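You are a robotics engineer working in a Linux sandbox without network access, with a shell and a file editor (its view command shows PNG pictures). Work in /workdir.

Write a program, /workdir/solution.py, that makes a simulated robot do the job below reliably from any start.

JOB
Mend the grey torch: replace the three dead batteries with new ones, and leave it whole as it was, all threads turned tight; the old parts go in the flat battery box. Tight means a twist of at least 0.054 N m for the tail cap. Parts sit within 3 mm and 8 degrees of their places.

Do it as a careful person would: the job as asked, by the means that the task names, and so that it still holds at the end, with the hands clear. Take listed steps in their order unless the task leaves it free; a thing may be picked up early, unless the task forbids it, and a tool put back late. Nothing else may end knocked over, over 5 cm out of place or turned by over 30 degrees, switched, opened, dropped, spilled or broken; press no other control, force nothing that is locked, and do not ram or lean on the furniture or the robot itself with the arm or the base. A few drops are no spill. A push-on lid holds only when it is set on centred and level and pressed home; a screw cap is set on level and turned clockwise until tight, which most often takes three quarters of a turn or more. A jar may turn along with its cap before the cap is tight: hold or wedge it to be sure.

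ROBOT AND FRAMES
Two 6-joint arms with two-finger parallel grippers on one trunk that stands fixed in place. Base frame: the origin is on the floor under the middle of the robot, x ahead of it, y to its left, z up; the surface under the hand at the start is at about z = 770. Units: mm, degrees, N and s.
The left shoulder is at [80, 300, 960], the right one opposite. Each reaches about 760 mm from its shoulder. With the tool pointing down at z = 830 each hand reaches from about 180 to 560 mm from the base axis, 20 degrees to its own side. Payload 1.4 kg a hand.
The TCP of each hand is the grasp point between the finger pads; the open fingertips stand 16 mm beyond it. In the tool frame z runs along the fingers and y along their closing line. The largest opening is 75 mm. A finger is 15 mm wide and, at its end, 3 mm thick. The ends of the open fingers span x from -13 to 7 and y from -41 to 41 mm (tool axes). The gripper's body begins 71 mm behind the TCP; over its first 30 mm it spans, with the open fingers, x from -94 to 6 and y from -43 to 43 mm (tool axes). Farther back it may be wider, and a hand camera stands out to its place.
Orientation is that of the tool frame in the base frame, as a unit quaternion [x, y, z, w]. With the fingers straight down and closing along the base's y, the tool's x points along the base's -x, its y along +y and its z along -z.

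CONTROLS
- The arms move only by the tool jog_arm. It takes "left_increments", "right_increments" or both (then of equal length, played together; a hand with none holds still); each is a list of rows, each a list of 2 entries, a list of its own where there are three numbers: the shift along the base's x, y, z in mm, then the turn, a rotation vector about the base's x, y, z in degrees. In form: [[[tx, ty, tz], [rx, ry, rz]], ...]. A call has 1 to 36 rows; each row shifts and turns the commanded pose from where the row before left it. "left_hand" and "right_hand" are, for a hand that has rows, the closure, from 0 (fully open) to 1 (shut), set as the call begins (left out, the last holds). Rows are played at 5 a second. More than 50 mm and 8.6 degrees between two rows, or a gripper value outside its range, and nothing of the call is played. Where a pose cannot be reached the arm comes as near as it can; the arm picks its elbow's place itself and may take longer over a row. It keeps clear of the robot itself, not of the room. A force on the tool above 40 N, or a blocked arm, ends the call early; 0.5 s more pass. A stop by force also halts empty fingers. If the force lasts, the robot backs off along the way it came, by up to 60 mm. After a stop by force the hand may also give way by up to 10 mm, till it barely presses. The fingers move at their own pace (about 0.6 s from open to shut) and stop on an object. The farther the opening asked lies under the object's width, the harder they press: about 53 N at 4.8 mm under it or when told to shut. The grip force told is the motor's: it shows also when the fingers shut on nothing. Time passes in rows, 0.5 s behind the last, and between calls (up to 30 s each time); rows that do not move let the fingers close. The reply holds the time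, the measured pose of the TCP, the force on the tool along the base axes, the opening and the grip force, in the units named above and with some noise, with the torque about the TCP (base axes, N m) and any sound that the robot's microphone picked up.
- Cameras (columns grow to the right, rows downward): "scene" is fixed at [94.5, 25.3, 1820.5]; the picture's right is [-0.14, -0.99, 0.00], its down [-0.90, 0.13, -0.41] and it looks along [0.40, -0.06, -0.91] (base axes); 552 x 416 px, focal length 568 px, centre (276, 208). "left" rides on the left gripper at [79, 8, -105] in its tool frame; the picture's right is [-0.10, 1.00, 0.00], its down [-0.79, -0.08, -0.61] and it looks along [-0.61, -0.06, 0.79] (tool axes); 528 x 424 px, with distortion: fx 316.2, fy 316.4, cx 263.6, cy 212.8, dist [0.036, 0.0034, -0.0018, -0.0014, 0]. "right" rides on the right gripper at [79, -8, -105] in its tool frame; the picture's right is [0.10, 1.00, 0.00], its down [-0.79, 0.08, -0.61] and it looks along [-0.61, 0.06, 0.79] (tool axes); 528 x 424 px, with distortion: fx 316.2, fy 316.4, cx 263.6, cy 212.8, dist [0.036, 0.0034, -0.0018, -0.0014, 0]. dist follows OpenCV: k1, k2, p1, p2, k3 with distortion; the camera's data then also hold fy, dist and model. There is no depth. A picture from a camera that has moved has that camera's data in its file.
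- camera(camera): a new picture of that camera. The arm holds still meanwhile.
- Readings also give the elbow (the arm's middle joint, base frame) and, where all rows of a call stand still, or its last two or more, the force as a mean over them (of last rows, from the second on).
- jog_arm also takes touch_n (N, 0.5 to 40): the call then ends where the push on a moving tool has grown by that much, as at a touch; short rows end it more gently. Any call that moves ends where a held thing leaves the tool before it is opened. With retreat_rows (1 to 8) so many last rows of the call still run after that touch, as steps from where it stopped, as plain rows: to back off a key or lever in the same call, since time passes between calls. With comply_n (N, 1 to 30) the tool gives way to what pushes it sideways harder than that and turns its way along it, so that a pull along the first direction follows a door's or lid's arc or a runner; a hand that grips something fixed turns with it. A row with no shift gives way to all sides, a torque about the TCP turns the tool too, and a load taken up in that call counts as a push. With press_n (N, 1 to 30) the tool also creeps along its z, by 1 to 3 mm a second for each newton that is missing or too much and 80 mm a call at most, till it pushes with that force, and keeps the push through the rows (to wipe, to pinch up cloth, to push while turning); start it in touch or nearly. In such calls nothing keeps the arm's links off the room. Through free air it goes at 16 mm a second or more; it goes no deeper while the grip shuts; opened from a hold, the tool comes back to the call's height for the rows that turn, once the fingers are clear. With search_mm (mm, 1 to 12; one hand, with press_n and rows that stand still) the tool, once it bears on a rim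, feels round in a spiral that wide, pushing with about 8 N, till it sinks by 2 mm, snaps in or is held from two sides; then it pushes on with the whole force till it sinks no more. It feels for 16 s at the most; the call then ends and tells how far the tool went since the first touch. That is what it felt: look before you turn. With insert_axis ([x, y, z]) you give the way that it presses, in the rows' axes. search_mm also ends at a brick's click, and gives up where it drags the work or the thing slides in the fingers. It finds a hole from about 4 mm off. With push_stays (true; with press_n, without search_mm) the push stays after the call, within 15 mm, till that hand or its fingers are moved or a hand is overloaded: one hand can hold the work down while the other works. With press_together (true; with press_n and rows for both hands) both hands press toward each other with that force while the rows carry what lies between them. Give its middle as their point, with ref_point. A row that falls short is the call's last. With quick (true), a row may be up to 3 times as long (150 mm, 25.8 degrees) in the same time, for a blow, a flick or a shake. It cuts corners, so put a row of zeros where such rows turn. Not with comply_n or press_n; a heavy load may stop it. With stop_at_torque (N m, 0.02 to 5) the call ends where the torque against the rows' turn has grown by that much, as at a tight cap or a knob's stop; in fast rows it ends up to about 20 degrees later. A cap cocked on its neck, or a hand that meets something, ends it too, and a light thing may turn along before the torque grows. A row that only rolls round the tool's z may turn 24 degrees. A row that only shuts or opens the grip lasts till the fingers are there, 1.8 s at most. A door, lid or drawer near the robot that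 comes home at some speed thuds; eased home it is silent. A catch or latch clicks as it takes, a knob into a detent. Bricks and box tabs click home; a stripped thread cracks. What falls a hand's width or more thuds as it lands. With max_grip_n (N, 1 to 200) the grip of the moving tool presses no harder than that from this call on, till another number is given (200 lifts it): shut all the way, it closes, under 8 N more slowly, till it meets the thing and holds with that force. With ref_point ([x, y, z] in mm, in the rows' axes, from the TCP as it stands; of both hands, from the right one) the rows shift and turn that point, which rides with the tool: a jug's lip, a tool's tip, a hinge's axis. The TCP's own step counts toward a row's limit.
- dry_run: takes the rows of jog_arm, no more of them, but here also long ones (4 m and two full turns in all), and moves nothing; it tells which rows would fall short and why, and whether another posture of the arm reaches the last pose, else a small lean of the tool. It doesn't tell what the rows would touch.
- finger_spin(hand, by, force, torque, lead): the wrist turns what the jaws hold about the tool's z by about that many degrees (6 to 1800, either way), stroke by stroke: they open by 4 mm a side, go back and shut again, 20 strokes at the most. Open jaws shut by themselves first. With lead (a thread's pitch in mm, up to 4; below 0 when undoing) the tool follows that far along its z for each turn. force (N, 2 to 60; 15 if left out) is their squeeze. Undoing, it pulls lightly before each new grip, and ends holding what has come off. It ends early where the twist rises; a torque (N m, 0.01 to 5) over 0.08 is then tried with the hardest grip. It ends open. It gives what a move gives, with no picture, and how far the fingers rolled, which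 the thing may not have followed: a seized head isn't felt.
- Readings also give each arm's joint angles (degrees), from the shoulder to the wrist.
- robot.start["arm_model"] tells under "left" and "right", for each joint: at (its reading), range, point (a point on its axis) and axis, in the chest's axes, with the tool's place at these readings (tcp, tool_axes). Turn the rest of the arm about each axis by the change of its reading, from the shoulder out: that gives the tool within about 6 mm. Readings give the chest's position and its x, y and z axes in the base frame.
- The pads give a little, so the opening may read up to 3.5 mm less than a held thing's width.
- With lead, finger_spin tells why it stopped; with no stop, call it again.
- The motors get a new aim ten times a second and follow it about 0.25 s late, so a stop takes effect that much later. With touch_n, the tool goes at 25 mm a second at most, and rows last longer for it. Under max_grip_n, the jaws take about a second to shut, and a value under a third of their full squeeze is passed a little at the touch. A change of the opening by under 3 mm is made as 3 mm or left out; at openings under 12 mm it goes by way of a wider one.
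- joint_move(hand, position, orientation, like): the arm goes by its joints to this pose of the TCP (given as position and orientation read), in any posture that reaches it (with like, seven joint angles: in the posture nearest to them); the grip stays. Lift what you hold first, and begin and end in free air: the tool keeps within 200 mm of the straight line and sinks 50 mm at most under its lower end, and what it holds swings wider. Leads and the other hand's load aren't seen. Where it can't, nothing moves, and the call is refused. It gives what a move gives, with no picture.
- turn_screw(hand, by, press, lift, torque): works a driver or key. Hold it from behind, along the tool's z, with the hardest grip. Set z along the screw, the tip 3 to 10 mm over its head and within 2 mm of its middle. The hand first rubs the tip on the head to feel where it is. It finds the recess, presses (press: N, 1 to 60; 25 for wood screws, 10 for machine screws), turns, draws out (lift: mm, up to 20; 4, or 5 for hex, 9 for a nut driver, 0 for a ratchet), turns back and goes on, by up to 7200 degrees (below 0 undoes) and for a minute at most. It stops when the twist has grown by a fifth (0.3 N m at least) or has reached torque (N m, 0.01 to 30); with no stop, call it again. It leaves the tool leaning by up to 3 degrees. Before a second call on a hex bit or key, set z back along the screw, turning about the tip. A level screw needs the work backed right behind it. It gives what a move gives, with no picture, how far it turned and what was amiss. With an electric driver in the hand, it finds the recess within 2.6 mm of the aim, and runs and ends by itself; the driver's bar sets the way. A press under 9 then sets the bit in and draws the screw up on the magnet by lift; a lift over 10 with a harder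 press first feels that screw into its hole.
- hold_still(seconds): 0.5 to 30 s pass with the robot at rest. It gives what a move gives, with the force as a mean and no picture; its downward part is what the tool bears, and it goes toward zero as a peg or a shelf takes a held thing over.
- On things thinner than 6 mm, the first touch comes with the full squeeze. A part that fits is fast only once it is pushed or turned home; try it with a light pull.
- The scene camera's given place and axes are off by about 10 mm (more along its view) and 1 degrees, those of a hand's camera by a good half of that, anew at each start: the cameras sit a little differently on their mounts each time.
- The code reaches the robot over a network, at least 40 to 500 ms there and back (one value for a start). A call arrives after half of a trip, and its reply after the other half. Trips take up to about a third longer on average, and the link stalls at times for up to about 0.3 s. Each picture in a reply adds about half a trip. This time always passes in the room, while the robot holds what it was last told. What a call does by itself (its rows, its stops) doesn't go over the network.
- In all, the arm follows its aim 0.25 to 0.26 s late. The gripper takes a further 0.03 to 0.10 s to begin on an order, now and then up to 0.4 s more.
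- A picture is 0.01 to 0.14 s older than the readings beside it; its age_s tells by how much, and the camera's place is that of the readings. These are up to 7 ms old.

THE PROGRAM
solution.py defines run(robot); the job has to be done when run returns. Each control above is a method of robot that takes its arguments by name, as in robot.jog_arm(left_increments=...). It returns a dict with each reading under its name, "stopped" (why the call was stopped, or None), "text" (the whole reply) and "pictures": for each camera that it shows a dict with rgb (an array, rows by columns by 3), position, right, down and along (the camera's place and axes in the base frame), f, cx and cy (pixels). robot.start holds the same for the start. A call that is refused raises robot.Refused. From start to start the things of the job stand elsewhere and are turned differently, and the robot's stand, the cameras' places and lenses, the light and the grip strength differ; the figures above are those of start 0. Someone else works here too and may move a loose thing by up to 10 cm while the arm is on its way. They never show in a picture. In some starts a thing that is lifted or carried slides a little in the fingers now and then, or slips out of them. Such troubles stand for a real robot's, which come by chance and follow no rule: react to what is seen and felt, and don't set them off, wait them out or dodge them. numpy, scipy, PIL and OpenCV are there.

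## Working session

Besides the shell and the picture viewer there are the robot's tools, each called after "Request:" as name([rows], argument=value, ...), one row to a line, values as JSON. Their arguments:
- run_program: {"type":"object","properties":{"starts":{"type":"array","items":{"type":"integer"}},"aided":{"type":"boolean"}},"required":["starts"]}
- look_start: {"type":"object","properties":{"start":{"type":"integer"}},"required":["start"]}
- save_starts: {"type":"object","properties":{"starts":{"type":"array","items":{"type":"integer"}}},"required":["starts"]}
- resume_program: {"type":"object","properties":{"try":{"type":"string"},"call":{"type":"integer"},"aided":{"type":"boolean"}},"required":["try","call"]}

Start 0 reads:
time: 0.0
left_position: [392.7, 298.2, 888.9]
left_orientation: [0.009, 1.0, 0.001, -0.01]
left_wrist_force: [-1.2, -0.2, -0.9]
left_moment: [0.02, 0.02, -0.02]
left_grip_width: 75.0
left_grasp_force: 0.0
left_joint angles: [0.4, 26.7, 0.0, 92.7, 61.8, 90.1, -0.6]
left_elbow: [198.0, 299.2, 1196.1]
right_position: [392.4, -304.3, 883.3]
right_orientation: [-0.003, 1.0, -0.006, -0.009]
right_wrist_force: [0.5, -0.6, -0.2]
right_moment: [-0.02, 0.03, 0.02]
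right_grip_width: 75.0
right_grasp_force: 0.0
right_joint angles: [-0.3, 26.8, 0.0, 93.7, 60.5, 90.7, -0.6]
right_elbow: [199.0, -300.9, 1196.1]
chest position: [-0.1, -0.0, 960.0]
chest axes: [[1.0, 0.0, 0.0], [0.0, 1.0, 0.0], [0.0, 0.0, 1.0]]
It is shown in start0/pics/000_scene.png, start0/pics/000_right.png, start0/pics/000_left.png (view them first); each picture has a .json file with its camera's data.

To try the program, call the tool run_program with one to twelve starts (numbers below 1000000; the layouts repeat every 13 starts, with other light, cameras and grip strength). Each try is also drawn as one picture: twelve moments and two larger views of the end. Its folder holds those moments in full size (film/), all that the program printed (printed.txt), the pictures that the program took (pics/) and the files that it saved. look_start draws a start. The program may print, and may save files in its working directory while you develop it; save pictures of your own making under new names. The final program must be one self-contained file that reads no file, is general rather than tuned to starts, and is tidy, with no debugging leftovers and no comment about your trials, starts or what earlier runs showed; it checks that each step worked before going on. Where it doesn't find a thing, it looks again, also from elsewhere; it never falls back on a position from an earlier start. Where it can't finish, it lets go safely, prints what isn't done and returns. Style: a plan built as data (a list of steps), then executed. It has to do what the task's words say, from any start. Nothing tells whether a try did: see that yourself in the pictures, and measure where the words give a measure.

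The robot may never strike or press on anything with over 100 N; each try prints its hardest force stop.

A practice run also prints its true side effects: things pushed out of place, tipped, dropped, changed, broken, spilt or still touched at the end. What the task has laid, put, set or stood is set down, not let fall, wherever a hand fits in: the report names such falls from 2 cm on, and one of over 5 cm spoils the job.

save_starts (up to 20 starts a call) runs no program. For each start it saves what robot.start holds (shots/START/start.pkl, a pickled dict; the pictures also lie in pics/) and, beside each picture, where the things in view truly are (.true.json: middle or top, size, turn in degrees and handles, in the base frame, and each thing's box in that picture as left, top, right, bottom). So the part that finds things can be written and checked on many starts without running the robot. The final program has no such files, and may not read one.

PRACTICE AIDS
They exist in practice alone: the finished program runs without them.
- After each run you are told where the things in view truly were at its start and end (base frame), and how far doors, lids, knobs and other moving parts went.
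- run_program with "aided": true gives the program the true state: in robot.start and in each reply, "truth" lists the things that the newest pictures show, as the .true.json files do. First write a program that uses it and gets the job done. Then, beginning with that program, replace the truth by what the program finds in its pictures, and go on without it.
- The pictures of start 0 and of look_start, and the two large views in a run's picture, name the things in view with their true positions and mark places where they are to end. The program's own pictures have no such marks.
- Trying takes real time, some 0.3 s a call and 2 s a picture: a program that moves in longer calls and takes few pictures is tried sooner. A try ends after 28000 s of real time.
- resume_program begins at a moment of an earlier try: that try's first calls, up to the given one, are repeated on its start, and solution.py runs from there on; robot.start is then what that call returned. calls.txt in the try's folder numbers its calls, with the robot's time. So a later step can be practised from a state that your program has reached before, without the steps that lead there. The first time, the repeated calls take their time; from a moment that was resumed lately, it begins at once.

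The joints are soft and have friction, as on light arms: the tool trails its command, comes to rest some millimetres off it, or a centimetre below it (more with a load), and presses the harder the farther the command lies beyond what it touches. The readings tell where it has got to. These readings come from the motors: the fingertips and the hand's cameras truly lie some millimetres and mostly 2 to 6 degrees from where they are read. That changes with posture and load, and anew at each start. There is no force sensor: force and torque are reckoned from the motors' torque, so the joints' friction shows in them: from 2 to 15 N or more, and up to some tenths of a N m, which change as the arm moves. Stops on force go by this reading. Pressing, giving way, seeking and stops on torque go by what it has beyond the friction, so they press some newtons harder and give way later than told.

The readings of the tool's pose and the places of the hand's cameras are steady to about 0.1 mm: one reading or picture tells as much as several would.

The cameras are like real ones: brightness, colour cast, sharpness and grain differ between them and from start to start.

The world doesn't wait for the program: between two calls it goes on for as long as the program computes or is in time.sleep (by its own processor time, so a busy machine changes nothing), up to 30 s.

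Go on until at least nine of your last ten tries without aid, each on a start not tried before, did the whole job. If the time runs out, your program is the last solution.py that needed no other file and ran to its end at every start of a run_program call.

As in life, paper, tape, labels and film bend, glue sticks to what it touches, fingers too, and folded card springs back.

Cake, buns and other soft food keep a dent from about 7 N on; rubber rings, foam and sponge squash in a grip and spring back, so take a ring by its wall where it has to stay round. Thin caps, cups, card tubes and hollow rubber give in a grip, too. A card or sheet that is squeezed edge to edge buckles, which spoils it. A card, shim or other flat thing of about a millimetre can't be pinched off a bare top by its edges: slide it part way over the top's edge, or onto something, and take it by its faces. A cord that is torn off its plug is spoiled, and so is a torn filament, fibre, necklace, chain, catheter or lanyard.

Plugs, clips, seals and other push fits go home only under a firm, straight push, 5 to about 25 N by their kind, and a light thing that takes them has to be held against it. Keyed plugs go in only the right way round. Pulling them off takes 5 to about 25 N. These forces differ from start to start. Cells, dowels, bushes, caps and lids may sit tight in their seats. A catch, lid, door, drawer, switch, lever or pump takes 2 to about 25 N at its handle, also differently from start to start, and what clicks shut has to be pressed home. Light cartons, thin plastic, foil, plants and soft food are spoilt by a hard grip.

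```bash
cd /workdir && ls -laR . | head -50 && cat start0/pics/*.json; nproc; python3 -c "import cv2,numpy,scipy;print(cv2.__version__,numpy.__version__,scipy.__version__)"
```

```text
.:
total 16
drwxr-xr-x  4 agent agent 4096 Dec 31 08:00 .
drwxr-xr-x 22 root  root  4096 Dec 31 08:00 ..
drwxr-xr-x  2 agent agent 4096 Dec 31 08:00 pics
drwxr-xr-x  3 agent agent 4096 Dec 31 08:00 start0

./pics:
total 8
drwxr-xr-x 2 agent agent 4096 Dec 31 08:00 .
drwxr-xr-x 4 agent agent 4096 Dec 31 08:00 ..

./start0:
total 12
drwxr-xr-x 3 agent agent 4096 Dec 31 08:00 .
drwxr-xr-x 4 agent agent 4096 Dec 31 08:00 ..
drwxr-xr-x 2 agent agent 4096 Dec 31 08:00 pics

./start0/pics:
total 976
drwxr-xr-x 2 agent agent   4096 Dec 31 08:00 .
drwxr-xr-x 3 agent agent   4096 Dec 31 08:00 ..
-rw-r--r-- 1 agent agent    274 Jan  1  1970 000_left.json
-rw-r--r-- 1 agent agent 322154 Jan  1  1970 000_left.png
-rw-r--r-- 1 agent agent    272 Jan  1  1970 000_right.json
-rw-r--r-- 1 agent agent 277570 Jan  1  1970 000_right.png
-rw-r--r-- 1 agent agent    195 Jan  1  1970 000_scene.json
-rw-r--r-- 1 agent agent 373036 Jan  1  1970 000_scene.png
{"position": [315.6, 307.3, 995.2], "right": [0.1161, 0.9932, -0.0005], "down": [0.797, -0.0929, 0.5968], "along": [0.5927, -0.0698, -0.8024], "f": 316.2, "cx": 263.6, "cy": 212.8, "fy": 316.4, "dist": [0.036, 0.0034, -0.0018, -0.0014, 0], "model": "radial", "age_s": 0.046}{"position": [315.2, -311.0, 989.6], "right": [-0.102, 0.9948, -0.01], "down": [0.7965, 0.0878, 0.5982], "along": [0.5959, 0.0531, -0.8012], "f": 316.2, "cx": 263.6, "cy": 212.8, "fy": 316.4, "dist": [0.036, 0.0034, -0.0018, -0.0014, 0], "model": "radial", "age_s": 0.031}{"position": [94.5, 25.3, 1820.5], "right": [-0.1431, -0.9897, 0.0], "down": [-0.9033, 0.1306, -0.4086], "along": [0.4044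, -0.0585, -0.9127], "f": 567.8, "cx": 276.0, "cy": 208.0, "age_s": 0.042}2
4.12.0 2.3.5 1.16.1
```

View /workdir/start0/pics/000_scene.png

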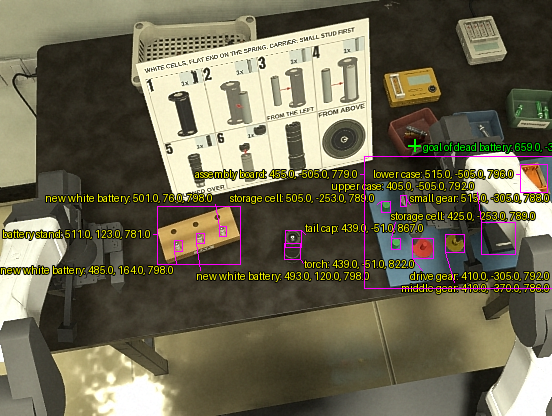

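View /workdir/start0/pics/000_right.png

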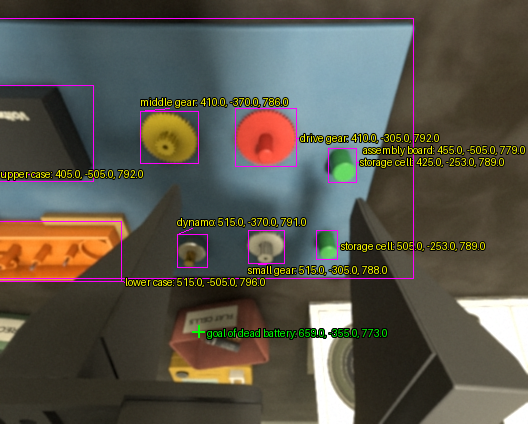

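View /workdir/start0/pics/000_left.png

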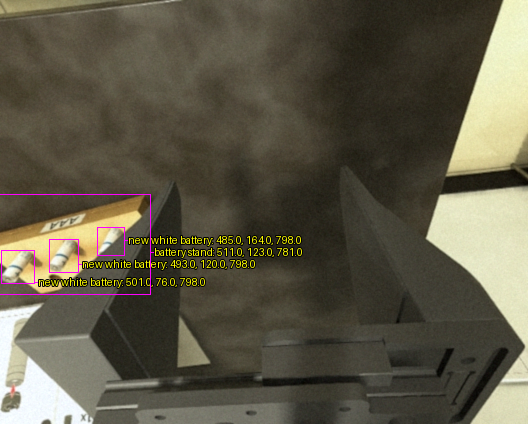

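Request:
save_starts(starts=[0,1,2,3,4,5,6,7,8,9,10,11,12])

```text
shots/0: start.pkl, pics/000_scene.true.json, pics/000_right.true.json, pics/000_left.true.json
shots/1: start.pkl, pics/000_scene.true.json, pics/000_right.true.json, pics/000_left.true.json
shots/2: start.pkl, pics/000_scene.true.json, pics/000_right.true.json, pics/000_left.true.json
shots/3: start.pkl, pics/000_scene.true.json, pics/000_right.true.json, pics/000_left.true.json
shots/4: start.pkl, pics/000_scene.true.json, pics/000_right.true.json, pics/000_left.true.json
shots/5: start.pkl, pics/000_scene.true.json, pics/000_right.true.json, pics/000_left.true.json
shots/6: start.pkl, pics/000_scene.true.json, pics/000_right.true.json, pics/000_left.true.json
shots/7: start.pkl, pics/000_scene.true.json, pics/000_right.true.json, pics/000_left.true.json
shots/8: start.pkl, pics/000_scene.true.json, pics/000_right.true.json, pics/000_left.true.json
shots/9: start.pkl, pics/000_scene.true.json, pics/000_right.true.json, pics/000_left.true.json
shots/10: start.pkl, pics/000_scene.true.json, pics/000_right.true.json, pics/000_left.true.json
shots/11: start.pkl, pics/000_scene.true.json, pics/000_right.true.json, pics/000_left.true.json
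shots/12: start.pkl, pics/000_scene.true.json, pics/000_right.true.json, pics/000_left.true.json
```

```bash
cd /workdir && ls shots/0/pics; cat shots/0/pics/000_scene.true.json; echo; python3 -c "
import pickle
d=pickle.load(open('shots/0/start.pkl','rb'))
for k,v in d.items():
    if k=='pictures':
        for c,p in v.items(): print(c,{a:(b if a!='rgb' else b.shape) for a,b in p.items()})
    else: print(k,':',v)
"
```

```text
000_left.json
000_left.png
000_left.true.json
000_right.json
000_right.png
000_right.true.json
000_scene.json
000_scene.png
000_scene.true.json
{"time_s": 0.0, "things": [{"name": "torch", "centre": [439.0, -51.0, 822.0], "size": [29.0, 29.0, 80.0], "yaw": -120.0, "tilt": 0, "foot_top_z": [782.0, 862.0], "box": [284, 243, 300, 259]}, {"name": "new white battery", "centre": [485.0, 164.0, 798.0], "size": [44.0, 10.0, 10.0], "yaw": 160.0, "tilt": 90, "foot_top_z": [776.0, 820.0], "box": [174, 240, 182, 251]}, {"name": "new white battery", "centre": [493.0, 120.0, 798.0], "size": [44.0, 10.0, 10.0], "yaw": 160.0, "tilt": 90, "foot_top_z": [776.0, 820.0], "box": [196, 233, 204, 243]}, {"name": "new white battery", "centre": [501.0, 76.0, 798.0], "size": [44.0, 10.0, 10.0], "yaw": 160.0, "tilt": 90, "foot_top_z": [776.0, 820.0], "box": [219, 226, 226, 236]}, {"name": "tail cap", "centre": [439.0, -51.0, 867.0], "size": [29.0, 29.0, 18.0], "yaw": -120.0, "tilt": 0, "foot_top_z": [858.0, 876.0], "box": [285, 230, 301, 247]}, {"name": "flat battery box", "top": [659.0, -355.0, 773.0], "size": [86.0, 66.0], "yaw": -75.0}, {"name": "drive gear", "centre": [410.0, -305.0, 792.0], "size": [39.0, 37.0, 26.0], "yaw": -90.0, "tilt": 0, "foot_top_z": [779.0, 804.0], "box": [412, 238, 433, 258]}, {"name": "storage cell", "centre": [425.0, -253.0, 789.0], "size":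 [15.0, 15.0, 21.0], "yaw": -90.0, "tilt": 0, "foot_top_z": [779.0, 800.0], "box": [391, 238, 400, 249]}, {"name": "middle gear", "centre": [410.0, -370.0, 786.0], "size": [35.0, 33.0, 14.0], "yaw": -90.0, "tilt": 0, "foot_top_z": [779.0, 792.0], "box": [445, 234, 464, 252]}, {"name": "storage cell", "centre": [505.0, -253.0, 789.0], "size": [15.0, 15.0, 21.0], "yaw": -90.0, "tilt": 0, "foot_top_z": [779.0, 800.0], "box": [381, 201, 390, 212]}, {"name": "small gear", "centre": [515.0, -305.0, 788.0], "size": [31.0, 29.0, 18.0], "yaw": -90.0, "tilt": 0, "foot_top_z": [779.0, 797.0], "box": [400, 195, 406, 206]}, {"name": "dynamo", "centre": [515.0, -370.0, 791.0], "size": [24.0, 24.0, 24.0], "yaw": -90.0, "tilt": 0, "foot_top_z": [779.0, 803.0]}, {"name": "upper case", "centre": [405.0, -505.0, 792.0], "size": [150.0, 56.0, 26.0], "yaw": -90.0, "tilt": 0, "foot_top_z": [779.0, 804.0], "box": [481, 222, 515, 254]}, {"name": "battery stand", "centre": [511.0, 123.0, 781.0], "size": [150.0, 68.0, 22.0], "yaw": -80.0, "tilt": 0, "foot_top_z": [770.0, 792.0], "box": [157, 206, 240, 264]}, {"name": "assembly board", "centre": [455.0, -505.0, 779.0], "size": [560.0, 220.0, 18.0], "yaw": -90.0, "tilt": 0, "foot_top_z": [770.0, 788.0], "box": [364, 156, 552, 288]}, {"name": "lower case", "centre": [515.0, -505.0, 796.0], "size": [150.0, 56.0, 34.0], "yaw": -90.0, "tilt": 0, "foot_top_z": [779.0, 813.0], "box": [520, 164, 547, 192]}]}
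stopped : None
text : time: 0.0
left_position: [392.7, 298.2, 888.9]
left_orientation: [0.009, 1.0, 0.001, -0.01]
left_wrist_force: [-1.2, -0.2, -0.9]
left_moment: [0.02, 0.02, -0.02]
left_grip_width: 75.0
left_grasp_force: 0.0
left_joint angles: [0.4, 26.7, 0.0, 92.7, 61.8, 90.1, -0.6]
left_elbow: [198.0, 299.2, 1196.1]
right_position: [392.4, -304.3, 883.3]
right_orientation: [-0.003, 1.0, -0.006, -0.009]
right_wrist_force: [0.5, -0.6, -0.2]
right_moment: [-0.02, 0.03, 0.02]
right_grip_width: 75.0
right_grasp_force: 0.0
right_joint angles: [-0.3, 26.8, 0.0, 93.7, 60.5, 90.7, -0.6]
right_elbow: [199.0, -300.9, 1196.1]
chest position: [-0.1, -0.0, 960.0]
chest axes: [[1.0, 0.0, 0.0], [0.0, 1.0, 0.0], [0.0, 0.0, 1.0]]
time : 0.0
left_position : [392.7, 298.2, 888.9]
left_orientation : [0.009, 1.0, 0.001, -0.01]
left_wrist_force : [-1.2, -0.2, -0.9]
left_moment : [0.02, 0.02, -0.02]
left_grip_width : 75.0
left_grasp_force : 0.0
left_joint angles : [0.4, 26.7, 0.0, 92.7, 61.8, 90.1, -0.6]
left_elbow : [198.0, 299.2, 1196.1]
right_position : [392.4, -304.3, 883.3]
right_orientation : [-0.003, 1.0, -0.006, -0.009]
right_wrist_force : [0.5, -0.6, -0.2]
right_moment : [-0.02, 0.03, 0.02]
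right_grip_width : 75.0
right_grasp_force : 0.0
right_joint angles : [-0.3, 26.8, 0.0, 93.7, 60.5, 90.7, -0.6]
right_elbow : [199.0, -300.9, 1196.1]
chest position : [-0.1, -0.0, 960.0]
chest axes : [[1.0, 0.0, 0.0], [0.0, 1.0, 0.0], [0.0, 0.0, 1.0]]
scene {'position': array([  94.5,   25.3, 1820.5]), 'right': array([-0.1431, -0.9897,  0.    ]), 'down': array([-0.9033,  0.1306, -0.4086]), 'along': array([ 0.4044, -0.0585, -0.9127]), 'f': 567.8, 'cx': 276.0, 'cy': 208.0, 'age_s': 0.042, 'rgb': (416, 552, 3)}
right {'position': array([ 315.2, -311. ,  989.6]), 'right': array([-0.102 ,  0.9948, -0.01  ]), 'down': array([0.7965, 0.0878, 0.5982]), 'along': array([ 0.5959,  0.0531, -0.8012]), 'f': 316.2, 'cx': 263.6, 'cy': 212.8, 'fy': 316.4, 'dist': array([ 0.036 ,  0.0034, -0.0018, -0.0014,  0.    ]), 'model': 'radial', 'age_s': 0.031, 'rgb': (424, 528, 3)}
left {'position': array([315.6, 307.3, 995.2]), 'right': array([ 1.161e-01,  9.932e-01, -5.000e-04]), 'down': array([ 0.797 , -0.0929,  0.5968]), 'along': array([ 0.5927, -0.0698, -0.8024]), 'f': 316.2, 'cx': 263.6, 'cy': 212.8, 'fy': 316.4, 'dist': array([ 0.036 ,  0.0034, -0.0018, -0.0014,  0.    ]), 'model': 'radial', 'age_s': 0.046, 'rgb': (424, 528, 3)}
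arm_model : {'left': {'at': [0.41, 26.66, 0.0, 92.68, 61.78, 90.1, -0.63], 'range': [[-148.0, 173.0], [-88.0, 118.0], [0.0, 0.0], [2.0, 175.0], [-88.0, 88.0], [2.0, 178.0], [-118.0, 118.0]], 'point': [[60.0, 300.0, -40.9], [80.0, 299.8, 0.0], [80.0, 299.8, 0.0], [198.5, 299.0, 235.9], [441.4, 297.3, 168.1], [479.5, 297.0, 93.4], [439.3, 297.4, 58.9]], 'axis': [[0.0, 0.0, -1.0], [0.0071, 1.0, 0.0], [0.0, 0.0, 0.0], [0.0071, 1.0, 0.0], [0.0071, 1.0, 0.0], [0.9998, -0.0071, -0.0196], [0.0196, -0.0019, 0.9998]], 'slides': [False, False, False, False, False, False, False], 'tcp': [392.7, 298.4, -71.2], 'tool_axes': [[-0.9996, 0.0181, 0.0196], [0.0181, 0.9998, 0.0016], [-0.0196, 0.0019, -0.9998]]}, 'right': {'at': [-0.33, 26.8, 0.0, 93.69, 60.48, 90.67, -0.62], 'range': [[-148.0, 173.0], [-88.0, 118.0], [0.0, 0.0], [2.0, 175.0], [-88.0, 88.0], [2.0, 178.0], [-118.0, 118.0]], 'point': [[60.0, -300.0, -40.9], [80.0, -300.1, 0.0], [80.0, -300.1, 0.0], [199.0, -300.8, 235.6], [440.6, -302.2, 163.1], [478.8, -302.4, 88.4], [438.7, -302.6, 53.8]], 'axis': [[0.0, 0.0, 1.0], [0.0058, 1.0, 0.0], [0.0, 0.0, 0.0], [0.0058, 1.0, 0.0], [0.0058, 1.0, 0.0], [-0.9998, 0.0058, 0.0168], [-0.0169, -0.0117, -0.9998]], 'slides': [False, False, False, False, False, False, False], 'tcp': [392.5, -304.3, -76.5], 'tool_axes': [[-0.9998, -0.005, 0.0169], [-0.0052, 0.9999, -0.0116], [-0.0169, -0.0117, -0.9998]]}}
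```

```bash
cd /workdir && mkdir -p v && python3 -c "
from PIL import Image
import numpy as np
ims=[Image.open(f'shots/{i}/pics/000_scene.png').convert('RGB') for i in range(13)]
print([i.size for i in ims])
for k,(a,b) in enumerate([(0,6),(6,13)]):
    W=Image.new('RGB',(552*3,416*((b-a+2)//3)))
    for j,im in enumerate(ims[a:b]): W.paste(im,(552*(j%3),416*(j//3)))
    W.save(f'v/sc{k}.png')
ims[0].crop((130,10,390,210)).resize((1300,1000),Image.LANCZOS).save('v/card.png')
"
```

```text
[(552, 416), (552, 416), (552, 416), (552, 416), (552, 416), (552, 416), (552, 416), (552, 416), (552, 416), (552, 416), (552, 416), (552, 416), (552, 416)]
```

View /workdir/v/sc0.png

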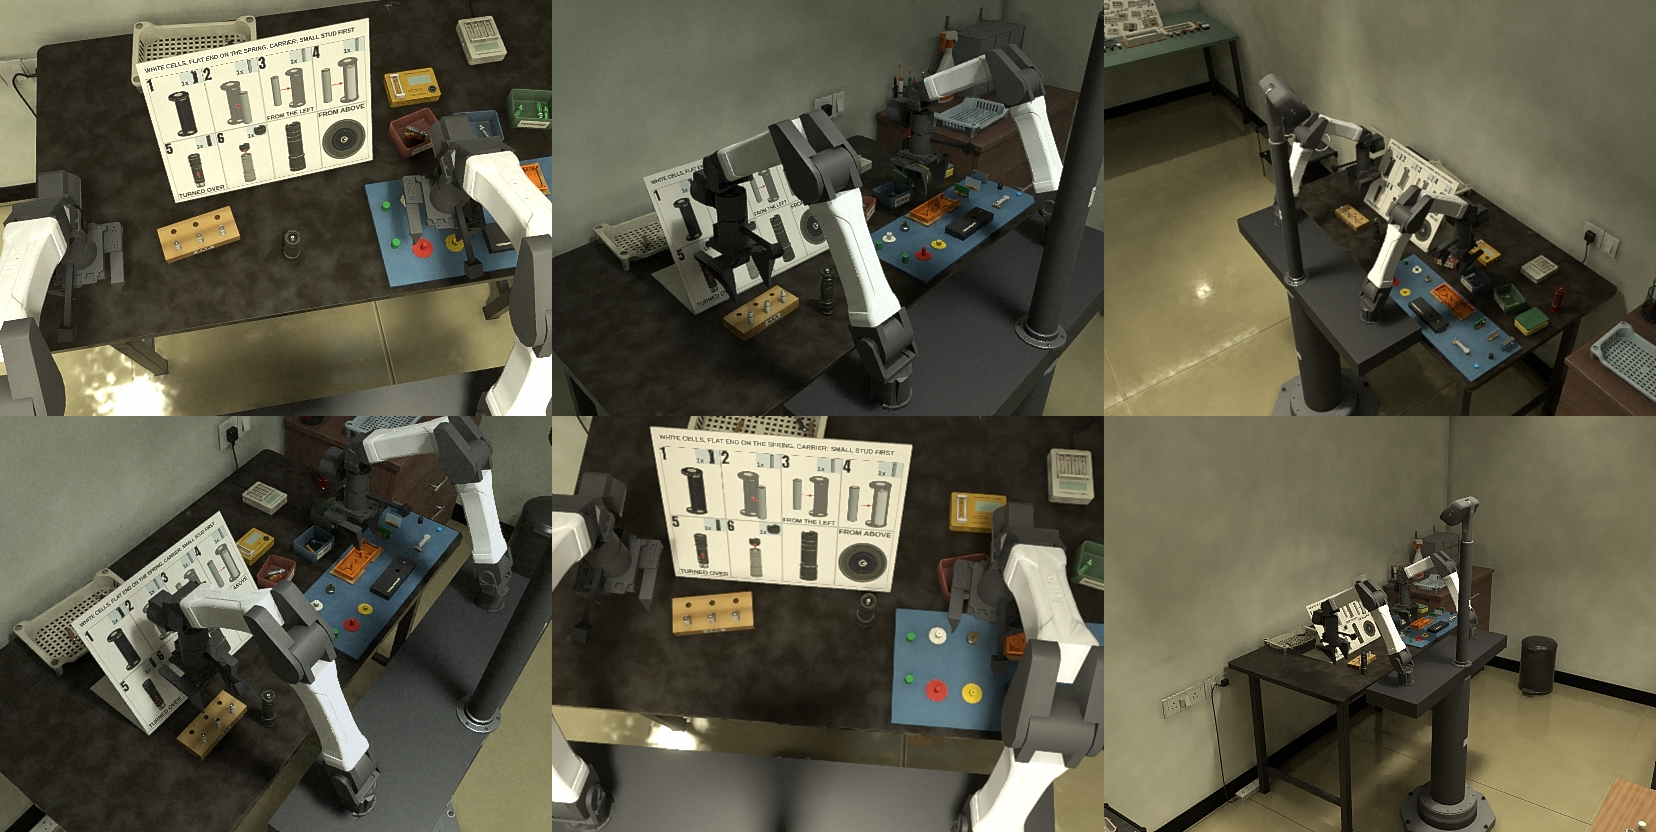

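View /workdir/v/sc1.png

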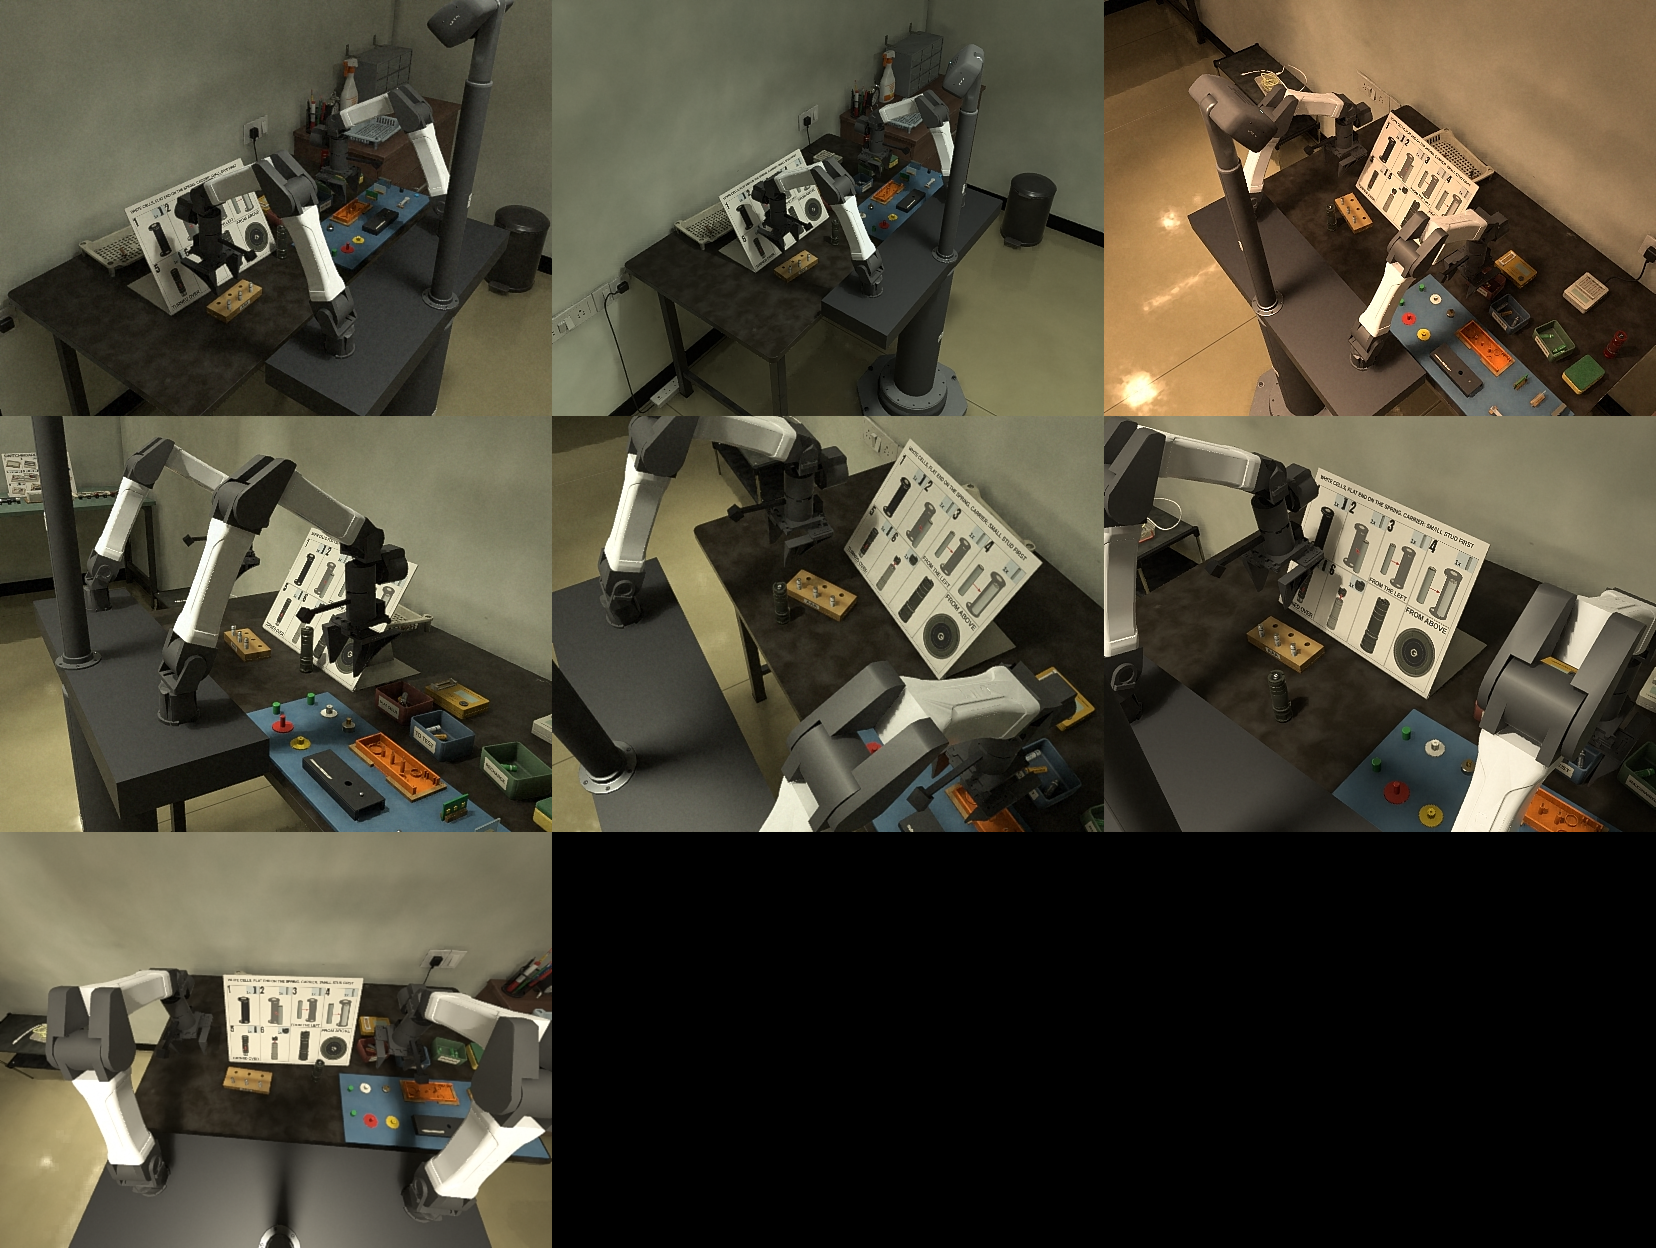

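View /workdir/v/card.png

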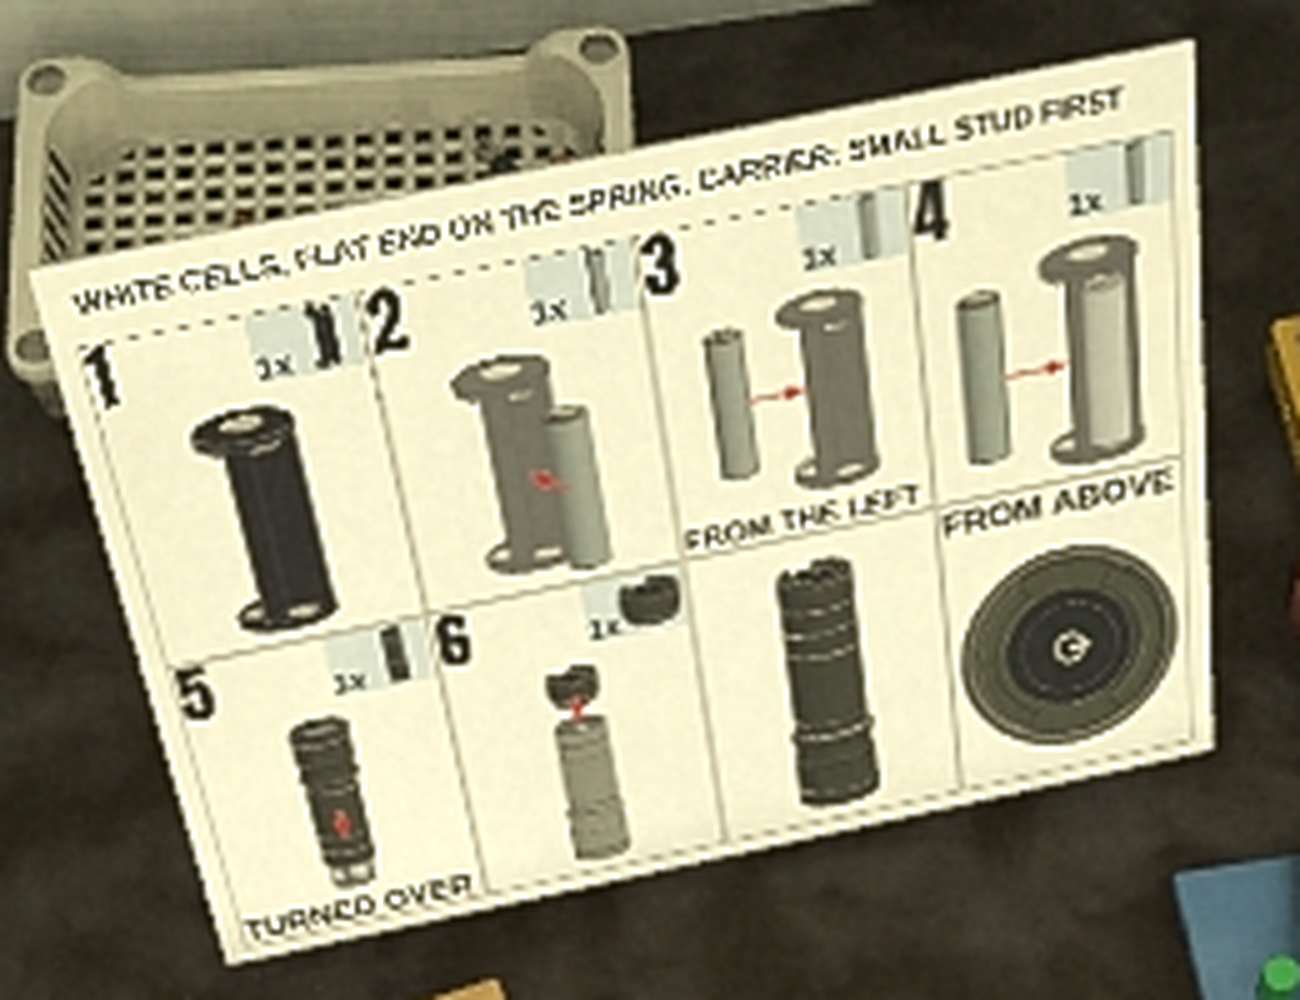

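```bash
cd /workdir && python3 -c "
import json,pickle
for i in range(13):
    T={}
    for c in ['scene','left','right']:
        for t in json.load(open(f'shots/{i}/pics/000_{c}.true.json'))['things']:
            T[(t['name'],tuple(t.get('centre',t.get('top'))))]=t
    d=pickle.load(open(f'shots/{i}/start.pkl','rb'))
    print(i,d['left_position'],d['right_position'],d['chest position'],d['pictures']['scene']['position'],d['pictures']['scene']['f'],d['pictures']['left']['f'],d['pictures']['right']['f'])
    for (n,c),t in sorted(T.items()):
        if n in('torch','new white battery','battery stand','flat battery box','assembly board') or n not in ('drive gear','storage cell','middle gear','small gear','dynamo','upper case','lower case','tail cap'):
            print('   ',n,c,t['size'],t['yaw'],t.get('tilt'))
" | cut -c1-170 | head -150
```

```text
0 [392.7, 298.2, 888.9] [392.4, -304.3, 883.3] [-0.1, -0.0, 960.0] [  94.5   25.3 1820.5] 567.8 316.2 316.2
    assembly board (455.0, -505.0, 779.0) [560.0, 220.0, 18.0] -90.0 0
    battery stand (511.0, 123.0, 781.0) [150.0, 68.0, 22.0] -80.0 0
    flat battery box (659.0, -355.0, 773.0) [86.0, 66.0] -75.0 None
    new white battery (485.0, 164.0, 798.0) [44.0, 10.0, 10.0] 160.0 90
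    new white battery (493.0, 120.0, 798.0) [44.0, 10.0, 10.0] 160.0 90
    new white battery (501.0, 76.0, 798.0) [44.0, 10.0, 10.0] 160.0 90
    torch (439.0, -51.0, 822.0) [29.0, 29.0, 80.0] -120.0 0
1 [397.2, 300.4, 883.3] [397.1, -303.4, 882.8] [0.1, 0.1, 959.9] [-306.1  839.4 1547.7] 571.5 316.2 316.2
    assembly board (355.0, -355.0, 779.0) [560.0, 220.0, 18.0] -90.0 0
    battery stand (427.0, 254.0, 781.0) [150.0, 68.0, 22.0] -89.0 0
    new white battery (408.0, 299.0, 798.0) [44.0, 10.0, 10.0] 150.0 90
    new white battery (409.0, 254.0, 798.0) [44.0, 10.0, 10.0] 150.0 90
    new white battery (410.0, 209.0, 798.0) [44.0, 10.0, 10.0] 150.0 90
    test battery box (542.0, -330.0, 791.0) [95.0, 75.0, 42.0] -95.0 0
    torch (342.0, 147.0, 822.0) [29.0, 29.0, 80.0] -41.0 0
    untested alkaline battery (539.0, -317.0, 779.0) [44.0, 10.0, 10.0] 157.0 0
    untested alkaline battery (542.0, -356.0, 779.0) [44.0, 10.0, 10.0] 17.0 0
    untested alkaline battery (550.0, -295.0, 779.0) [44.0, 10.0, 10.0] -3.0 0
2 [397.0, 304.0, 882.8] [397.4, -300.2, 883.3] [-0.0, 0.0, 960.0] [ -632.3 -1351.4  2234.5] 571.5 316.2 316.2
    assembly board (305.0, -355.0, 779.0) [560.0, 220.0, 18.0] -90.0 0
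    battery stand (346.0, 256.0, 781.0) [150.0, 68.0, 22.0] -87.0 0
    flat battery box (498.0, -178.0, 791.0) [95.0, 75.0, 42.0] -59.0 0
    new white battery (328.0, 255.0, 798.0) [44.0, 10.0, 10.0] 153.0 90
    new white battery (330.0, 210.0, 798.0) [44.0, 10.0, 10.0] 153.0 90
    test battery box (492.0, -330.0, 791.0) [95.0, 75.0, 42.0] -95.0 0
    torch (351.0, 87.0, 822.0) [29.0, 29.0, 80.0] -59.0 0
    untested alkaline battery (489.0, -317.0, 779.0) [44.0, 10.0, 10.0] 157.0 0
    untested alkaline battery (492.0, -356.0, 779.0) [44.0, 10.0, 10.0] 17.0 0
    untested alkaline battery (500.0, -295.0, 779.0) [44.0, 10.0, 10.0] -3.0 0
3 [397.8, 295.9, 883.2] [397.2, -299.1, 882.6] [-0.1, 0.0, 960.1] [ -57.4  713.9 1859.2] 571.5 316.2 316.2
    assembly board (355.0, -305.0, 779.0) [560.0, 220.0, 18.0] -90.0 0
    battery stand (404.0, 310.0, 781.0) [150.0, 68.0, 22.0] -91.0 0
    flat battery box (556.0, -125.0, 773.0) [86.0, 66.0] -77.0 NoneTraceback (most recent call last):
  File "<string>", line 12, in <module>
    print('   ',n,c,t['size'],t['yaw'],t.get('tilt'))
                    ~^^^^^^^^
KeyError: 'size'
```

Request:
look_start(start=11)

```text
time: 0.0
left_position: [397.7, 300.7, 893.7]
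left_orientation: [0.009, 1.0, 0.006, 0.001]
left_wrist_force: [-0.6, -0.2, -0.5]
left_moment: [0.04, 0.02, -0.01]
left_grip_width: 75.1
left_grasp_force: 0.1
left_joint angles: [0.3, 26.3, 0.0, 91.9, 61.7, 90.7, -0.7]
left_elbow: [197.0, 299.0, 1196.9]
right_position: [396.7, -303.5, 883.5]
right_orientation: [-0.003, 1.0, -0.004, 0.0]
right_wrist_force: [-0.1, -0.8, 0.1]
right_moment: [-0.01, -0.03, 0.0]
right_grip_width: 75.1
right_grasp_force: 0.1
right_joint angles: [-0.3, 26.8, 0.0, 93.6, 59.6, 90.5, -0.6]
right_elbow: [199.1, -301.1, 1195.9]
chest position: [0.1, 0.2, 960.1]
chest axes: [[1.0, 0.0, 0.0], [0.0, 1.0, 0.0], [0.0, 0.0, 1.0]]
pictures: runs/002_start11/pics/000_scene.png, runs/002_start11/pics/000_right.png, runs/002_start11/pics/000_left.png
```

```bash
cd /workdir && python3 -c "
import json,pickle
for i in range(13):
    T={}
    for c in ['scene','left','right']:
        for t in json.load(open(f'shots/{i}/pics/000_{c}.true.json'))['things']:
            T[(t['name'],tuple(t.get('centre',t.get('top',[]))))]=t
    d=pickle.load(open(f'shots/{i}/start.pkl','rb'))
    print(i,d['left_position'],d['right_position'],d['pictures']['scene']['position'],d['pictures']['scene']['f'],d['pictures']['left']['f'],d['pictures']['right']['f'])
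    for (n,c),t in sorted(T.items()):
        if n not in ('drive gear','storage cell','middle gear','small gear','dynamo','upper case','lower case','tail cap','untested alkaline battery'):
            print('   ',n,c,t.get('size'),t.get('yaw'),t.get('tilt'), t if 'size' not in t else '')
" | cut -c1-200 | tail -n +26
```

```text
    assembly board (355.0, -305.0, 779.0) [560.0, 220.0, 18.0] -90.0 0 
    battery stand (404.0, 310.0, 781.0) [150.0, 68.0, 22.0] -91.0 0 
    flat battery box (556.0, -125.0, 773.0) [86.0, 66.0] -77.0 None 
    grey torch button (316.0, 228.0, 875.0) None None None {'name': 'grey torch button', 'centre': [316.0, 228.0, 875.0], 'handles': [[316.0, 228.0, 876.0]], 'moves': 'slides', 'axis': [0.0, 0.0, -1.0
    grey torch zoom head (316.0, 228.0, 786.0) None None None {'name': 'grey torch zoom head', 'centre': [316.0, 228.0, 786.0], 'handles': [[316.0, 228.0, 785.0]], 'moves': 'slides', 'axis': [0.0, 0.0
    lamp board (415.0, -440.0, 794.0) [3.0, 48.0, 31.0] -90.0 0 
    new white battery (386.0, 265.0, 798.0) [44.0, 10.0, 10.0] 149.0 90 
    new white battery (386.0, 310.0, 798.0) [44.0, 10.0, 10.0] 149.0 90 
    new white battery (387.0, 355.0, 798.0) [44.0, 10.0, 10.0] 149.0 90 
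    test battery box (542.0, -280.0, 791.0) [95.0, 75.0, 42.0] -95.0 0 
    torch (316.0, 228.0, 822.0) [29.0, 29.0, 80.0] -39.0 0 
4 [396.7, 301.2, 882.8] [396.7, -303.8, 882.8] [  92.9  -63.3 1809. ] 571.5 316.2 316.2
    battery stand (425.0, 172.0, 781.0) [150.0, 68.0, 22.0] -80.0 0 
    flat alkaline battery (533.0, -304.0, 789.0) [44.0, 10.0, 10.0] 77.0 1 
    flat alkaline battery (533.0, -304.0, 800.0) [44.0, 10.0, 10.0] -126.0 1 
    flat battery box (533.0, -304.0, 791.0) [95.0, 75.0, 42.0] -76.0 0 
    flat zinc carbon battery (533.0, -304.0, 779.0) [44.0, 10.0, 10.0] -106.0 0 
    new white battery (399.0, 213.0, 798.0) [44.0, 10.0, 10.0] 160.0 90 
    new white battery (407.0, 169.0, 798.0) [44.0, 10.0, 10.0] 160.0 90 
    new white battery (415.0, 125.0, 798.0) [44.0, 10.0, 10.0] 160.0 90 
    torch (440.0, -116.0, 822.0) [29.0, 29.0, 80.0] -138.0 0 
5 [397.4, 300.3, 883.0] [397.5, -301.9, 882.7] [-1085.5  2106.8  1909.6] 571.5 316.2 316.2
    assembly board (405.0, -505.0, 779.0) [560.0, 220.0, 18.0] -90.0 0 
    flat alkaline battery (598.0, -340.0, 789.0) [44.0, 10.0, 10.0] 64.0 1 
    flat alkaline battery (598.0, -340.0, 800.0) [44.0, 10.0, 10.0] -139.0 1 
    flat battery box (597.0, -340.0, 773.0) [86.0, 66.0] -89.0 None 
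    flat battery box (597.0, -340.0, 791.0) [95.0, 75.0, 42.0] -89.0 0 
    flat zinc carbon battery (597.0, -340.0, 779.0) [44.0, 10.0, 10.0] -119.0 0 
    grey torch zoom head (366.0, 173.0, 786.0) None None None {'name': 'grey torch zoom head', 'centre': [366.0, 173.0, 786.0], 'handles': [[366.0, 173.0, 785.0]], 'moves': 'slides', 'axis': [0.0, 0.0
    new white battery (423.0, 131.0, 798.0) [44.0, 10.0, 10.0] 154.0 90 
    torch (366.0, 173.0, 822.0) [29.0, 29.0, 80.0] -62.0 0 
6 [396.8, 297.7, 883.0] [397.3, -302.3, 882.9] [-408.3 1141.7 1737.2] 571.5 316.2 316.2
    assembly board (355.0, -355.0, 779.0) [560.0, 220.0, 18.0] -90.0 0 
    battery stand (418.0, 243.0, 781.0) [150.0, 68.0, 22.0] -89.0 0 
    new white battery (399.0, 288.0, 798.0) [44.0, 10.0, 10.0] 151.0 90 
    new white battery (400.0, 243.0, 798.0) [44.0, 10.0, 10.0] 151.0 90 
    new white battery (401.0, 198.0, 798.0) [44.0, 10.0, 10.0] 151.0 90 
    test battery box (542.0, -330.0, 791.0) [95.0, 75.0, 42.0] -95.0 0 
    torch (454.0, -13.0, 822.0) [29.0, 29.0, 80.0] -92.0 0 
7 [397.0, 300.1, 882.6] [396.2, -303.2, 882.8] [-607.3 1457.2 2140.5] 571.5 316.2 316.2
    assembly board (305.0, -305.0, 779.0) [560.0, 220.0, 18.0] -90.0 0 
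    battery stand (384.0, 289.0, 781.0) [150.0, 68.0, 22.0] -98.0 0 
    lamp board (365.0, -440.0, 794.0) [3.0, 48.0, 31.0] -90.0 0 
    new white battery (360.0, 247.0, 798.0) [44.0, 10.0, 10.0] 141.0 90 
    new white battery (366.0, 291.0, 798.0) [44.0, 10.0, 10.0] 141.0 90 
    new white battery (373.0, 336.0, 798.0) [44.0, 10.0, 10.0] 141.0 90 
    rechargeable battery box (525.0, -416.0, 791.0) [95.0, 75.0, 42.0] -104.0 0 
    test battery box (492.0, -280.0, 791.0) [95.0, 75.0, 42.0] -95.0 0 
    torch (357.0, 90.0, 822.0) [29.0, 29.0, 80.0] -37.0 0 
8 [397.0, 301.1, 882.6] [397.1, -303.8, 883.1] [-333.2 -863.4 2252.1] 571.5 316.2 316.2
    battery stand (376.0, 166.0, 781.0) [150.0, 68.0, 22.0] -100.0 0 
    flat alkaline battery (522.0, -308.0, 789.0) [44.0, 10.0, 10.0] 72.0 1 
    flat alkaline battery (522.0, -308.0, 800.0) [44.0, 10.0, 10.0] -131.0 1 
    flat battery box (521.0, -308.0, 773.0) [86.0, 66.0] -81.0 None 
    flat battery box (521.0, -308.0, 791.0) [95.0, 75.0, 42.0] -81.0 0 
    flat zinc carbon battery (521.0, -308.0, 779.0) [44.0, 10.0, 10.0] -111.0 0 
    new white battery (358.0, 169.0, 798.0) [44.0, 10.0, 10.0] 139.0 90 
    new white battery (367.0, 214.0, 798.0) [44.0, 10.0, 10.0] 139.0 90 
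    torch (289.0, 167.0, 822.0) [29.0, 29.0, 80.0] -109.0 0 
9 [397.8, 300.7, 882.8] [396.4, -300.6, 883.0] [ -202.7 -1112.4  1352.7] 571.5 316.2 316.2
    flat alkaline battery (510.0, -355.0, 789.0) [44.0, 10.0, 10.0] 64.0 1 
    flat alkaline battery (510.0, -355.0, 800.0) [44.0, 10.0, 10.0] -139.0 1 
    flat battery box (509.0, -355.0, 791.0) [95.0, 75.0, 42.0] -89.0 0 
    flat zinc carbon battery (510.0, -355.0, 779.0) [44.0, 10.0, 10.0] -120.0 0 
    new white battery (348.0, 31.0, 798.0) [44.0, 10.0, 10.0] 145.0 90 
    new white battery (351.0, 76.0, 798.0) [44.0, 10.0, 10.0] 145.0 90 
    new white battery (355.0, 121.0, 798.0) [44.0, 10.0, 10.0] 145.0 90 
    torch (437.0, -102.0, 822.0) [29.0, 29.0, 80.0] -75.0 0 
10 [397.6, 300.7, 883.1] [396.0, -302.3, 882.8] [ 100.3 -459.7 1631.6] 505.2 316.2 316.2
    assembly board (405.0, -355.0, 779.0) [560.0, 220.0, 18.0] -90.0 0 
    battery stand (457.0, 225.0, 781.0) [150.0, 68.0, 22.0] -63.0 0 
    grey torch button (355.0, 210.0, 875.0) None None None {'name': 'grey torch button', 'centre': [355.0, 210.0, 875.0], 'handles': [[355.0, 210.0, 876.0]], 'moves': 'slides', 'axis': [0.0, 0.0, -1.0
    grey torch zoom head (355.0, 210.0, 786.0) None None None {'name': 'grey torch zoom head', 'centre': [355.0, 210.0, 786.0], 'handles': [[355.0, 210.0, 785.0]], 'moves': 'slides', 'axis': [0.0, 0.0
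    lamp board (465.0, -490.0, 794.0) [3.0, 48.0, 31.0] -90.0 0 
    new white battery (420.0, 257.0, 798.0) [44.0, 10.0, 10.0] 177.0 90 
    new white battery (440.0, 217.0, 798.0) [44.0, 10.0, 10.0] 177.0 90 
    new white battery (461.0, 177.0, 798.0) [44.0, 10.0, 10.0] 177.0 90 
    torch (355.0, 210.0, 822.0) [29.0, 29.0, 80.0] -110.0 0 
11 [397.7, 300.7, 893.7] [396.7, -303.5, 883.5] [-130.3 -403.6 1575.2] 571.5 316.2 316.2
    assembly board (305.0, -305.0, 779.0) [560.0, 220.0, 18.0] -90.0 0 
    battery stand (390.0, 275.0, 781.0) [150.0, 68.0, 22.0] -90.0 0 
    lamp board (365.0, -440.0, 794.0) [3.0, 48.0, 31.0] -90.0 0 
    new white battery (371.0, 320.0, 798.0) [44.0, 10.0, 10.0] 150.0 90 
    new white battery (372.0, 230.0, 798.0) [44.0, 10.0, 10.0] 150.0 90 
    new white battery (372.0, 275.0, 798.0) [44.0, 10.0, 10.0] 150.0 90 
    rechargeable battery (528.0, -391.0, 779.0) [44.0, 10.0, 10.0] -38.0 0 
    rechargeable battery box (525.0, -416.0, 791.0) [95.0, 75.0, 42.0] -104.0 0 
    test battery box (492.0, -280.0, 791.0) [95.0, 75.0, 42.0] -95.0 0 
    torch (263.0, 151.0, 822.0) [29.0, 29.0, 80.0] -61.0 0 
12 [397.4, 301.9, 885.2] [394.3, -304.4, 885.1] [  35.3    6.4 1484.1] 231.4 316.2 316.2
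    flat alkaline battery (514.0, -301.0, 789.0) [44.0, 10.0, 10.0] 79.0 1 
    flat alkaline battery (515.0, -302.0, 800.0) [44.0, 10.0, 10.0] -124.0 1 
    flat battery box (514.0, -301.0, 773.0) [86.0, 66.0] -74.0 None 
    flat battery box (514.0, -301.0, 791.0) [95.0, 75.0, 42.0] -74.0 0 
    flat zinc carbon battery (514.0, -301.0, 779.0) [44.0, 10.0, 10.0] -105.0 0 
    new white battery (349.0, 178.0, 798.0) [44.0, 10.0, 10.0] 145.0 90 
    torch (395.0, -94.0, 822.0) [29.0, 29.0, 80.0] -40.0 0 
```

```bash
cd /workdir && python3 -c "
from PIL import Image
im=Image.open('runs/002_start11/pics/000_scene.png'); im.resize((1380,1040),Image.LANCZOS).save('v/a.png')
ims=[Image.open(f'shots/{i}/pics/000_{c}.png').convert('RGB') for i in (1,3,8,10,11,9) for c in ('left','right')]
W=Image.new('RGB',(528*4,424*3))
for j,im in enumerate(ims): W.paste(im,(528*(j%4),424*(j//4)))
W.save('v/b.png')
"
```

```text
(no output)
```

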